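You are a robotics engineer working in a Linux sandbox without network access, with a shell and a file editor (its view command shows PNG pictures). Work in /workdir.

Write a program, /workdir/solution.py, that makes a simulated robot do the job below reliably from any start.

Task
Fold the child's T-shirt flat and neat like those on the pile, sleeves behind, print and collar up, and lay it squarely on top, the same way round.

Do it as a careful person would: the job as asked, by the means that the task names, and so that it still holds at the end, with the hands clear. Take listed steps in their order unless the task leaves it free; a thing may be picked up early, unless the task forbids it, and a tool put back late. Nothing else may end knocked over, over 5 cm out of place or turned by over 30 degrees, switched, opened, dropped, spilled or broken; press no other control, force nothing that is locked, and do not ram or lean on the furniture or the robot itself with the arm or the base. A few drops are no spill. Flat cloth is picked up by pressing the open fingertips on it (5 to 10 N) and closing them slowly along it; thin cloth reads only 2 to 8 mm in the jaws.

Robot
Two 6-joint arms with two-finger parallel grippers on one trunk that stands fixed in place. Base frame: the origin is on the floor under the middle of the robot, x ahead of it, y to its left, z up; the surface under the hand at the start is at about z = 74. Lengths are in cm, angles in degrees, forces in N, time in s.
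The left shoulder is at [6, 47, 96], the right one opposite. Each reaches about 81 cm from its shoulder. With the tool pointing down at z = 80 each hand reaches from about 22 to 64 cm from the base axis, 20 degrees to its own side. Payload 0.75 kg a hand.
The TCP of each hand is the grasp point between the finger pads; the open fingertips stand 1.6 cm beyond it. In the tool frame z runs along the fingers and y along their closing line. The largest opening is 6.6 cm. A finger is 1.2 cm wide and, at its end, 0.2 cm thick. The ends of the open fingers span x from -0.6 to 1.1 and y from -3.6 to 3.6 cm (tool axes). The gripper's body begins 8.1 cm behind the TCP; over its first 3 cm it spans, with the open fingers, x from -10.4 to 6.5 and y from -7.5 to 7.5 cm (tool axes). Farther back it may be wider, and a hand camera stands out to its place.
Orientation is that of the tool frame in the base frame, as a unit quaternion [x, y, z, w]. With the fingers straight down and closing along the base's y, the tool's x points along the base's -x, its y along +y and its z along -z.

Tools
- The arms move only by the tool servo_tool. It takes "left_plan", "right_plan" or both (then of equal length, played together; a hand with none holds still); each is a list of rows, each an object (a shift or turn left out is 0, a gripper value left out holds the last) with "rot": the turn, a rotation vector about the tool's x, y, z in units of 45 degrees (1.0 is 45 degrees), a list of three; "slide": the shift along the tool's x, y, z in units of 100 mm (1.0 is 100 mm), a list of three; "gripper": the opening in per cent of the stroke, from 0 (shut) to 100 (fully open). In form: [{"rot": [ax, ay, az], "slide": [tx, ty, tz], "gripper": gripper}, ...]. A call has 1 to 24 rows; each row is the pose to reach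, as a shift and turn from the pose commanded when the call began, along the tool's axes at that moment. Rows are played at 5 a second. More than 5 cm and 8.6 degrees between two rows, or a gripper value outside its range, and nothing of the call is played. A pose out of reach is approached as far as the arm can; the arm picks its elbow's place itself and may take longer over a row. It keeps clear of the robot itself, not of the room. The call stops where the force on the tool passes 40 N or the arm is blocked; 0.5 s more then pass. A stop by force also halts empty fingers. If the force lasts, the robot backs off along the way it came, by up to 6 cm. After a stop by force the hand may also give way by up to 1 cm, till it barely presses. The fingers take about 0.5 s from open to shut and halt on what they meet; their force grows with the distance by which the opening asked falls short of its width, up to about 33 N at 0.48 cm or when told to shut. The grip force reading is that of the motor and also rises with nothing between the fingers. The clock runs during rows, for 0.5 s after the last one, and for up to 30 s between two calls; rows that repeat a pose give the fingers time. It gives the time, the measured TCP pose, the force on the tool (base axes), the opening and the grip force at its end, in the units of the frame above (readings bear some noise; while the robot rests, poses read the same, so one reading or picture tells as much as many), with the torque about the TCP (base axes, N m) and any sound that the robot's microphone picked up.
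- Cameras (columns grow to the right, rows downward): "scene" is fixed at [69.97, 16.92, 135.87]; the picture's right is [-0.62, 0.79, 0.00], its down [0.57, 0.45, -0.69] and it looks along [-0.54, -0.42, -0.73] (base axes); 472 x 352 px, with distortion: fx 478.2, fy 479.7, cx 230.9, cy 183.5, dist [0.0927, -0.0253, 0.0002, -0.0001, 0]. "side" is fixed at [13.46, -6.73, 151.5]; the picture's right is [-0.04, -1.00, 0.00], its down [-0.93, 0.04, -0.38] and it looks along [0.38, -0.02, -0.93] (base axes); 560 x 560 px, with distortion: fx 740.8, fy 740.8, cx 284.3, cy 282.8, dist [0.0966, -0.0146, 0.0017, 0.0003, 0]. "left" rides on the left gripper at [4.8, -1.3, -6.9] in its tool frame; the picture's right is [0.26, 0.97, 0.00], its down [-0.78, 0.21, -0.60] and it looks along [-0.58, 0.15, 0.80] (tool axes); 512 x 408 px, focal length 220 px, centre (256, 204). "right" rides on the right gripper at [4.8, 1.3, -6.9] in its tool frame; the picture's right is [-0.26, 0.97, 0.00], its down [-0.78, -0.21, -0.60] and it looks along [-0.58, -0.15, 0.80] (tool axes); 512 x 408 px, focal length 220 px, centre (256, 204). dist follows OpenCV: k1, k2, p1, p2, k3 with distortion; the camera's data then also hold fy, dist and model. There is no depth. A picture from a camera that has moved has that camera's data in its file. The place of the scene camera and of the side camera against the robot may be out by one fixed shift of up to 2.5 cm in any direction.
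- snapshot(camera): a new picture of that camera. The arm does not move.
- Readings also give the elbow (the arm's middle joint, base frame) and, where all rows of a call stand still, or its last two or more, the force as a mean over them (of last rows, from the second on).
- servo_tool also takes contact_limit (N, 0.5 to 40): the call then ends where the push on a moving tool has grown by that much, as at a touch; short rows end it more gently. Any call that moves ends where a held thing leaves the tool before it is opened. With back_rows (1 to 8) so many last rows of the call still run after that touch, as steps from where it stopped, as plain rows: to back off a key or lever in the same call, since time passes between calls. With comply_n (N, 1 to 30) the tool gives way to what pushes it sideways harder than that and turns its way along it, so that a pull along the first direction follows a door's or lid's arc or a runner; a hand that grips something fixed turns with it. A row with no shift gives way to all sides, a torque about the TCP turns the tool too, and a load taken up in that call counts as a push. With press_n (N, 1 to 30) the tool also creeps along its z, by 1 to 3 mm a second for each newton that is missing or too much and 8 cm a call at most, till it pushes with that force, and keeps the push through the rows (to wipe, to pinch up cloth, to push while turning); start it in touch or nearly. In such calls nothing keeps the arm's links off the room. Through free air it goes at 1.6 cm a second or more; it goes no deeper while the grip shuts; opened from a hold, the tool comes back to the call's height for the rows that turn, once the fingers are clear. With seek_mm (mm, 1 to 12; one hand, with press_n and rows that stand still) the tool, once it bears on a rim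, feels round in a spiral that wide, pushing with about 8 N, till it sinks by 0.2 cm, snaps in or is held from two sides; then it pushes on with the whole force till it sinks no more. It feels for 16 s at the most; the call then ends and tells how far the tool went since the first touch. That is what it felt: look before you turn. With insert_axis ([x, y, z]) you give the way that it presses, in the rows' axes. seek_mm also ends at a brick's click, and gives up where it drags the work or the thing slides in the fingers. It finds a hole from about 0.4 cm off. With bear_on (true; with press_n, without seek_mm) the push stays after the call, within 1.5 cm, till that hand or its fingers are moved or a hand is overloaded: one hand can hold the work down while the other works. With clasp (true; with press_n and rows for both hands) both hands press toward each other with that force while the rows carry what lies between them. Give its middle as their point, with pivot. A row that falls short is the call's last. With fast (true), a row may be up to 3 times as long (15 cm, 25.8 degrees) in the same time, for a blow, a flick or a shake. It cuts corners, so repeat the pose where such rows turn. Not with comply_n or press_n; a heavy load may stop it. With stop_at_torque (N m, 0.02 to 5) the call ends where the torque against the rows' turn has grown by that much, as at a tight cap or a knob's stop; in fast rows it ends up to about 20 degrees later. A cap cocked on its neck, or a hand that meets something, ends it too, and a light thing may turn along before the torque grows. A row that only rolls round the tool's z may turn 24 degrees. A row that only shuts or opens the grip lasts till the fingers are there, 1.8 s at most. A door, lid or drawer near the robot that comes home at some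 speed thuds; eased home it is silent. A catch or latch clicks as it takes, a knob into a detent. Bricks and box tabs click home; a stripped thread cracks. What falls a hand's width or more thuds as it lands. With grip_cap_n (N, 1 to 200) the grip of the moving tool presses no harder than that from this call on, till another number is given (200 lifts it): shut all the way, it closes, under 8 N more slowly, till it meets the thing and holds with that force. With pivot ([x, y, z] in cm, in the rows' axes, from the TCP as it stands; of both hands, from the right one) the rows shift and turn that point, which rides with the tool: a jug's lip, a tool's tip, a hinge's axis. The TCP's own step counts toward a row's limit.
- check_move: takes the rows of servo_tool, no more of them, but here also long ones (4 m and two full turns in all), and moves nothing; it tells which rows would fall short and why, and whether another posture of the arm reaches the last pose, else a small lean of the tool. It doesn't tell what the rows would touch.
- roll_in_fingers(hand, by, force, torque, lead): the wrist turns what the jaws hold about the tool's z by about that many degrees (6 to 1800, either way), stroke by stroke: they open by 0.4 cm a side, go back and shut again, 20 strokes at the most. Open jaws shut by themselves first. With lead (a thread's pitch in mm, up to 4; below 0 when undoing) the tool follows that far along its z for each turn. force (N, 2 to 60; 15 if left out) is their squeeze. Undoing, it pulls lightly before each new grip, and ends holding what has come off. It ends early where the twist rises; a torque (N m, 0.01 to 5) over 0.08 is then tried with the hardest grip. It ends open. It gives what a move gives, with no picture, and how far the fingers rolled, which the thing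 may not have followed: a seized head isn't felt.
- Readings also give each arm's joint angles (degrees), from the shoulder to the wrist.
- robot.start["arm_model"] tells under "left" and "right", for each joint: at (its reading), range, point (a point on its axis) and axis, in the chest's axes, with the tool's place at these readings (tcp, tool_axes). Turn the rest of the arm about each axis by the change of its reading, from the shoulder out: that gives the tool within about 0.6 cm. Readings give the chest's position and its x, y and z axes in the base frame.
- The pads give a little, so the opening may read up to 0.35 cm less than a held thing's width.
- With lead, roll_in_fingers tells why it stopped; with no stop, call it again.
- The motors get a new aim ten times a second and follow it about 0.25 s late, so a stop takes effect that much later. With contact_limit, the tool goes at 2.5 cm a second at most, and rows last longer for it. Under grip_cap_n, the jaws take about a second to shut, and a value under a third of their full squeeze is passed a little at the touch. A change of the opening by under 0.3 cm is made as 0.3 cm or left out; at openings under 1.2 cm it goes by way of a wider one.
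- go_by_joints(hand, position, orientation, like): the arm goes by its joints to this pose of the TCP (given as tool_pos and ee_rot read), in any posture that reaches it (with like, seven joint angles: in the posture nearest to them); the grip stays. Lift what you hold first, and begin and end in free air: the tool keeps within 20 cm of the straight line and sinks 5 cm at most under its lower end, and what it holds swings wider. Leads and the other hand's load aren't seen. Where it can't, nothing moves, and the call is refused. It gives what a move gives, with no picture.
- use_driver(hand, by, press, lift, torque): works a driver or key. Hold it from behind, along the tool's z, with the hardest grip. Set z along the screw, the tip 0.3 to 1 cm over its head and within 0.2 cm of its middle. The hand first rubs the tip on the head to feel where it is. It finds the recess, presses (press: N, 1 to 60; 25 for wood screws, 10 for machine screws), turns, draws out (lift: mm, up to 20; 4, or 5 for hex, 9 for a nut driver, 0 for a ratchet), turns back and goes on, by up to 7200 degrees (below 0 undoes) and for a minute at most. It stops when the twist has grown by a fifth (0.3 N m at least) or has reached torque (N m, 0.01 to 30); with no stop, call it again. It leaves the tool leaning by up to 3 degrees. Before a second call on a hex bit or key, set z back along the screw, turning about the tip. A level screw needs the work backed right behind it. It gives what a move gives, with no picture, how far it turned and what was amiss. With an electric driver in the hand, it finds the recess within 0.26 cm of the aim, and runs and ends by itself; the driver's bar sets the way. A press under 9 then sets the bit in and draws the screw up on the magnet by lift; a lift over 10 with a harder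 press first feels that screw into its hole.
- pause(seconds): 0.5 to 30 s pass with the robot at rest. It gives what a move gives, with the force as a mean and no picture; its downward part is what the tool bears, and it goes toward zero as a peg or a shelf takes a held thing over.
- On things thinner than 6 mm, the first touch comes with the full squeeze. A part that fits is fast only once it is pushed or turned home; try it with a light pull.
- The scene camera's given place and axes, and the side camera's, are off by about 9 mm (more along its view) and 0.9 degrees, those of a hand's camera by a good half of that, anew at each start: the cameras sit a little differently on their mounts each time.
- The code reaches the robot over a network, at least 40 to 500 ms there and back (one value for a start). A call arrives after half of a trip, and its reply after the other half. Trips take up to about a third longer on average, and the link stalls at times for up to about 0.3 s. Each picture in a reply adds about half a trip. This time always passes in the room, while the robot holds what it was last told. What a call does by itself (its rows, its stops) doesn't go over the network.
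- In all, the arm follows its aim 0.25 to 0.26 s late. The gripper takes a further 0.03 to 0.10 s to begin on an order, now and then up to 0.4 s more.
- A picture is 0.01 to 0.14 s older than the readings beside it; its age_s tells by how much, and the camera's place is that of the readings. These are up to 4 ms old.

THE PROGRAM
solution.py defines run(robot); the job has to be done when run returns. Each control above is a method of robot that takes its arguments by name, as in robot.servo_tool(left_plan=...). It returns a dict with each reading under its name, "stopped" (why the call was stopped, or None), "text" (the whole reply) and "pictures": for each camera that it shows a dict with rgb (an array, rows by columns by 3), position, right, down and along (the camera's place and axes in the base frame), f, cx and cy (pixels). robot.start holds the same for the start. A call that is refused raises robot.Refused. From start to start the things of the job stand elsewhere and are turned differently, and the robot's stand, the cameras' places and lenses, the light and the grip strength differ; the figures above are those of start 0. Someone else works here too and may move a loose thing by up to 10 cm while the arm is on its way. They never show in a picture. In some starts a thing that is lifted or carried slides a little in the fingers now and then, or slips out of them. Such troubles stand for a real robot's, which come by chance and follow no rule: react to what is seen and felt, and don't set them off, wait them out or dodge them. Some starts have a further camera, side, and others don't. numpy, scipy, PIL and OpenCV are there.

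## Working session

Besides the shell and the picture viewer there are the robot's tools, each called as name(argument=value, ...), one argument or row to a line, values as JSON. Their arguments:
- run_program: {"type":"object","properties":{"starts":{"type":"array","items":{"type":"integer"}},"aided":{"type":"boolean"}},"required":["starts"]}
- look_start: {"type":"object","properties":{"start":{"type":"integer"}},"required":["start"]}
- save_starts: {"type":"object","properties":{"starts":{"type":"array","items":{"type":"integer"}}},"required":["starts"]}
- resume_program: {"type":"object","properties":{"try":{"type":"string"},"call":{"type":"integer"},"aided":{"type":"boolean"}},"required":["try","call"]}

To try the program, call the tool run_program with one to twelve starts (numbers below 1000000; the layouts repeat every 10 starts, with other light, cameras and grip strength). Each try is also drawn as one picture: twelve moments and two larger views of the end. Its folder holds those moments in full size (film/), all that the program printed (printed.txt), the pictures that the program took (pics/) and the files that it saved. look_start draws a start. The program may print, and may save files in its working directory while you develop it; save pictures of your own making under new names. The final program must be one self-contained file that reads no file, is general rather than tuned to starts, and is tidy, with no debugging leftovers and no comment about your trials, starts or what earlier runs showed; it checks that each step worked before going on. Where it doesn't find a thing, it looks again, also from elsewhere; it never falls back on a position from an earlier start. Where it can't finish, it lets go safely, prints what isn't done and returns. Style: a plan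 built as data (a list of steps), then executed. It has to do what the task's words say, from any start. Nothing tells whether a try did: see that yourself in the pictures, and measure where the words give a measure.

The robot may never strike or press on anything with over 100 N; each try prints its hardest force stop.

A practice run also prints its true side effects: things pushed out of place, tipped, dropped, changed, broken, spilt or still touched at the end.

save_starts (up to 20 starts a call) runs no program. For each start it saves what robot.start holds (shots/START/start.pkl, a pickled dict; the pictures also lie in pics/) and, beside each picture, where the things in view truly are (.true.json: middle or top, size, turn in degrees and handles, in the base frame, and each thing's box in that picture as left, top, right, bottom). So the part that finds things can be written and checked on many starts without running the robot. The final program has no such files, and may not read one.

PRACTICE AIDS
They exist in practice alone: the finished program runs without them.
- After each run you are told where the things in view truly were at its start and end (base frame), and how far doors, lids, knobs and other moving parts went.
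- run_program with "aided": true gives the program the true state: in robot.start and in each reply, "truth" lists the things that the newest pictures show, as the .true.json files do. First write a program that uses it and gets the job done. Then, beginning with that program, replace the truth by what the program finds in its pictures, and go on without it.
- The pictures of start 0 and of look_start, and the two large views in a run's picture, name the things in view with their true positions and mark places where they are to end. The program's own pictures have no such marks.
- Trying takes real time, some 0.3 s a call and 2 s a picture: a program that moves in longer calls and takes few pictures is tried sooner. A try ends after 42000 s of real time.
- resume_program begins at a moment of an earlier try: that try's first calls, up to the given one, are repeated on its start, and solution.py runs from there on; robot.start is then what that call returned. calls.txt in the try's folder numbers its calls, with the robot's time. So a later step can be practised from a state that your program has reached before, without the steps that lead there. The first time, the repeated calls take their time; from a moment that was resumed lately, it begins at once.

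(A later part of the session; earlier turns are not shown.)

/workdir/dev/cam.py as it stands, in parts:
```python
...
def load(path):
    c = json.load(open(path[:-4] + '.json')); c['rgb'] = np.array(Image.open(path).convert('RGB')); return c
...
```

View /workdir/v/a.png

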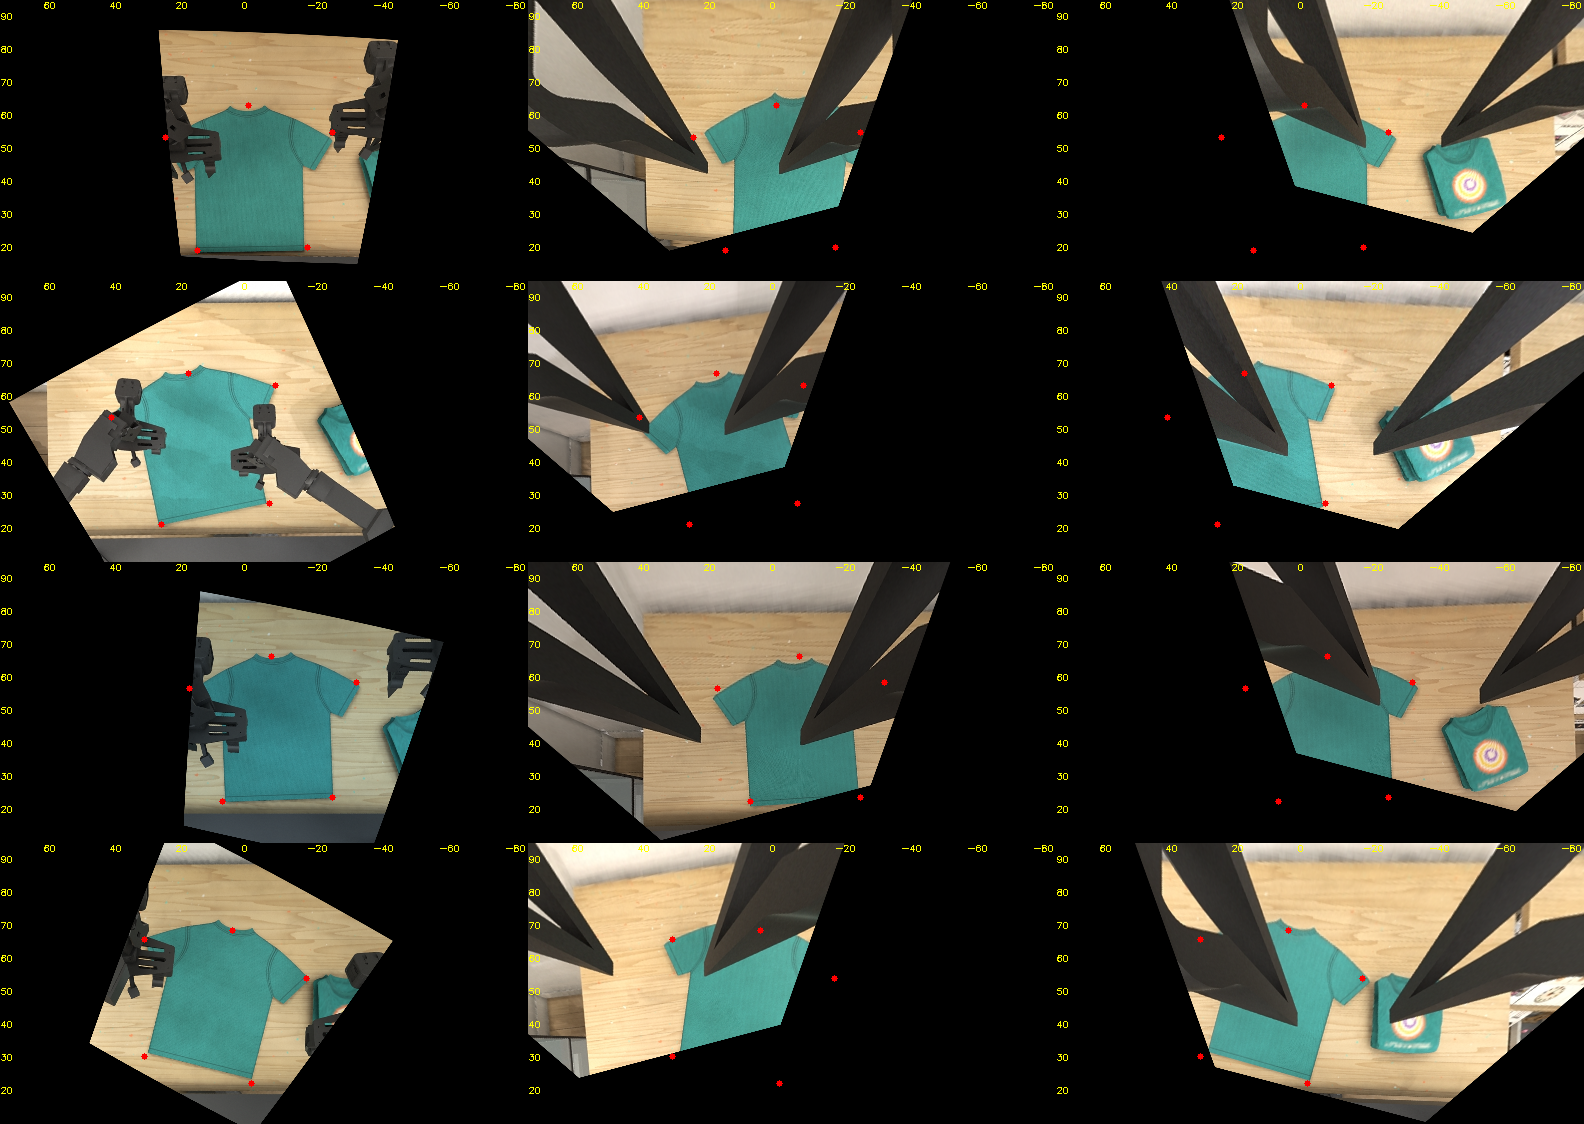

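```bash
cd /workdir/dev && cat > lib1.py <<'EOF'
import numpy as np, time, json, pickle
from scipy.spatial.transform import Rotation as Rot
from PIL import Image

HANDS = ("left", "right")
DOWN = Rot.from_quat([0, 1, 0, 0])
SH = {"left": np.array([6, 47, 96.]), "right": np.array([6, -47, 96.])}
TZ = 74.0
def A(*v): return np.array(v, float)
def unit(deg): return A(np.cos(np.radians(deg)), np.sin(np.radians(deg)))
def head(v): return np.degrees(np.arctan2(v[1], v[0]))
def orient(yaw=0, tilt=0, toward=0):
    t = np.radians(toward)
    return Rot.from_rotvec(np.radians(tilt) * A(np.sin(t), -np.cos(t), 0)) * Rot.from_euler("z", yaw, degrees=True) * DOWN
def stretch(h, tip, R): return np.linalg.norm(tip - R.apply([0, 0, 21.6]) - SH[h])
def lean(h, tip, R, limit=56.0, toward=None):
    t = head(tip - SH[h]) if toward is None else toward
    for a in np.arange(0, 50, 0.5):
        Q = orient(0, a, t) * DOWN.inv() * R
        if stretch(h, tip, Q) <= limit: break
    return Q

class Rig:
    """poses are those of the point between the fingertips"""
    def __init__(s, robot):
        s.r = robot; s.last = robot.start; s.n = 0
        s.cmd = {h: s.pose(h) for h in HANDS}
        s.grip = {h: 100.0 for h in HANDS}
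    def pose(s, h):
        R = Rot.from_quat(s.last[h + "_ee_rot"])
        return np.array(s.last[h + "_tool_pos"], float) + R.apply([0, 0, 1.6]), R
    def log(s, tag, hands):
        L = s.last
        out = f"[{s.n}] {tag} t={L.get('time_s')}" + (f" STOP={L.get('stopped')}" if L.get('stopped') else "")
        for h in hands:
            p, R = s.pose(h); c, C = s.cmd[h]
            out += f"\n    {h[0]} p={np.round(p,2)} e={np.round(p-c,2)} re={np.round(np.degrees((R*C.inv()).as_rotvec()),1)} F={L[h+'_force']} w={L[h+'_grip_width']} g={L[h+'_grasp_force']}"
        for ln in L["text"].split("\n"):
            if ":" not in ln or ln.split(":")[0] not in L: out += "\n    ! " + ln
        print(out)
    def play(s, paths, tag="", **kw):
        n = max(len(v) for v in paths.values())
        for k in range(0, n, 24):
            plans = {}
            for h, path in paths.items():
                path = (list(path) + [path[-1]] * (n - len(path)))[k:k + 24]
                p0, R0 = s.cmd[h]; t0 = p0 - R0.apply([0, 0, 1.6])
                plans[h + "_plan"] = [dict(slide=(R0.inv().apply(p - R.apply([0, 0, 1.6]) - t0) / 10).tolist(), rot=((R0.inv() * R).as_rotvec(degrees=True) / 45).tolist(), gripper=float(np.clip(g, 0, 100))) for p, R, g in path]
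                s.cmd[h] = path[-1][:2]; s.grip[h] = path[-1][2]
            t0 = time.time()
            s.last = s.r.servo_tool(**plans, **kw); s.n += 1
            s.log(tag + f" real={time.time()-t0:.0f}", paths)
            if s.last["stopped"]:
                for h in paths: s.cmd[h] = s.pose(h)
                return False
        return True
    def line(s, h, p=None, R=None, g=None, step=3.0, n=None, frm=None):
        p0, R0, g0 = frm if frm else (*s.cmd[h], s.grip[h])
        p = p0 if p is None else np.array(p, float); R = R0 if R is None else R; g = g0 if g is None else g
        rv = (R * R0.inv()).as_rotvec()
        m = max(1, int(np.ceil(np.linalg.norm(p - p0) / step)), int(np.ceil(np.degrees(np.linalg.norm(rv)) / 8)), n or 1)
        return [(p0 + (p - p0) * t, Rot.from_rotvec(rv * t) * R0, g0 + (g - g0) * t) for t in np.linspace(0, 1, m + 1)[1:]]
    def go(s, h, p=None, R=None, g=None, step=3.0, n=None, tag="go", **kw):
        return s.play({h: s.line(h, p, R, g, step, n)}, tag, **kw)
    def both(s, goals, step=3.0, n=None, tag="go", **kw):
        m = max(len(s.line(h, *goal, step=step, n=n)) for h, goal in goals.items())
        return s.play({h: s.line(h, *goal, step=step, n=m) for h, goal in goals.items()}, tag, **kw)
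    def snap(s, *cams):
        for cam in cams:
            r = s.r.snapshot(camera=cam); s.n += 1
        show(r); return r
    def resync(s, h, gap=0.3):
        p, R = s.pose(h); c, C = s.cmd[h]; z = C.apply([0, 0, 1])
        s.cmd[h] = (c + z * ((p[2] - gap - c[2]) / z[2]), C)
    def down(s, spots):
        """spots: hand -> (tip, R, opening): go 3 cm above, correct, sink"""
        s.both({h: (p + A(0, 0, 3), R, g) for h, (p, R, g) in spots.items()}, step=4.5, tag="above")
        s.both({h: (p - (s.pose(h)[0] - s.cmd[h][0]) * A(.5, .5, 0), R, g) for h, (p, R, g) in spots.items()}, step=1, tag="down")
def shirt_frame(truth):
    t = [x for x in truth if 'own_corners' in x][0]
    c = np.array(t['own_corners'])[:, :2]; hem = (c[0] + c[1]) / 2
    u = np.array(t['neck'][:2]) - hem; u /= np.linalg.norm(u); v = A(-u[1], u[0])
    return hem, u, v
def show(r):
    for t in r.get('truth', []):
        if 'teal' in t['name']: print("   TRUTH", {k: v for k, v in t.items() if k not in ('box', 'name', 'corners')})
EOF
cat > ids.py <<'EOF'
import pickle, glob
ids = {tuple(pickle.load(open(f,'rb'))['left_tool_pos']): int(f.split('/')[-2]) for f in glob.glob('/workdir/shots/*/start.pkl')}
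print("IDS =", ids)
print("def start_id(robot):\n    p = np.array(robot.start['left_tool_pos'])\n    return IDS[min(IDS, key=lambda k: np.linalg.norm(p - k))]")
EOF
cat > e3.py <<'EOF'
def turn_test(g, hem, u, v, force, rows, grip):
    P = lambda a, b: hem + a * u + b * v
    pts = {"left": (35, 12), "right": (9, -12)}
    y0 = head(u); c0 = P(21, 0); c1 = A(47, 8)
    def at(h, t):
        yaw = y0 + (90 - y0) * t; c = c0 + (c1 - c0) * min(1, 2 * t); a, b = pts[h]
        tip = A(*(c + (a - 21) * unit(yaw) + b * unit(yaw + 90)), TZ + 0.2)
        return tip, lean(h, tip, orient(yaw - 45)), grip
    g.down({h: at(h, 0) for h in HANDS})
    g.both({h: () for h in HANDS}, n=4, press_n=force, tag="press")
    for k in range(2):
        paths = {}
        for h in HANDS:
            off = g.cmd[h][0] - at(h, k / 2)[0]
            paths[h] = [(p + off, R, o) for p, R, o in (at(h, t) for t in np.linspace(k / 2, (k + 1) / 2, rows + 1)[1:])]
        g.play(paths, "turn", press_n=force)
        g.snap("side")
    g.both({h: (g.cmd[h][0] + A(0, 0, 5),) for h in HANDS}, step=2)
    g.both({"left": (A(30, 38, 98), orient(0)), "right": (A(35, -35, 98), orient(0))}, step=4.5)
    g.snap("side")

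def grasp_test(g, hem, u, v, mode, inside, opening, tilt=0):
    P = lambda a, b: hem + a * u + b * v
    y0 = head(u)
    edges = {"left": (P(30.6, 23.2), unit(y0 - 90 - 27 + 54)), "right": (P(12, -16.65), v)}   # point on the edge, inward
    edges["left"] = (P(30.6, 23.2), unit(y0 - 90 + 27))
    w = opening * 0.066; spots = {}; shift = {}
    for h, (e, n) in edges.items():
        yaw = head(n) + (90 if h == "left" else -90)
        if mode == "straddle":
            spots[h] = (A(*(e + n * (inside - w / 2)), TZ + 0.1), orient(yaw), opening); shift[h] = A(*(n * w / 2), 0)
        elif mode == "pleat":
            spots[h] = (A(*(e + n * inside), TZ + 0.1), orient(yaw), opening); shift[h] = A(0, 0, 0)
        elif mode == "along":
            spots[h] = (A(*(e + n * inside), TZ + 0.1), orient(head(n)), opening); shift[h] = A(0, 0, 0)
        elif mode == "scoop":
            R = orient(yaw, tilt, head(n)); up = A(*(n * np.cos(np.radians(tilt))), np.sin(np.radians(tilt)))
            spots[h] = (A(*(e - n * 1.5), TZ + 0.1) + up * w / 2, R, opening); shift[h] = -up * w / 2
    g.down(spots)
    g.both({h: () for h in HANDS}, n=4, press_n=6 if mode != "scoop" else 3, tag="press")
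    g.snap("left", "right")
    if mode == "scoop":
        g.both({h: (g.cmd[h][0] + A(*(edges[h][1] * (1.5 + inside)), 0),) for h in HANDS}, n=6, tag="slide")
        g.snap("left", "right")
        g.both({h: (g.cmd[h][0] + shift[h], None, 0) for h in HANDS}, n=6, tag="close")
    else:
        g.both({h: (g.cmd[h][0] + shift[h], None, 0) for h in HANDS}, n=7, press_n=6, tag="close")
    g.snap("left", "right")
    g.both({h: (g.cmd[h][0] + A(*(edges[h][1] * 4), 6),) for h in HANDS}, step=1.5, tag="lift")
    g.snap("left", "right", "side")

def run(robot):
    g = Rig(robot); k = start_id(robot)
    fr = shirt_frame(robot.start["truth"])
    if k == 1: turn_test(g, *fr, 4, 14, 0)
    if k == 8: turn_test(g, *fr, 6, 10, 0)
    if k == 5: turn_test(g, *fr, 3, 14, 50)
    if k == 0: grasp_test(g, *fr, "straddle", 2.5, 65)
    if k == 10: grasp_test(g, *fr, "straddle", 3.5, 100)
    if k == 9: grasp_test(g, *fr, "pleat", 2.2, 50)
    if k == 19: grasp_test(g, *fr, "along", 1.2, 45)
    if k == 7: grasp_test(g, *fr, "scoop", 2.5, 50, 45)
    if k == 17: grasp_test(g, *fr, "scoop", 2.5, 60, 25)
EOF
(cat lib1.py; python3 ids.py; cat e3.py) > ../solution.py
```

```text
(no output)
```

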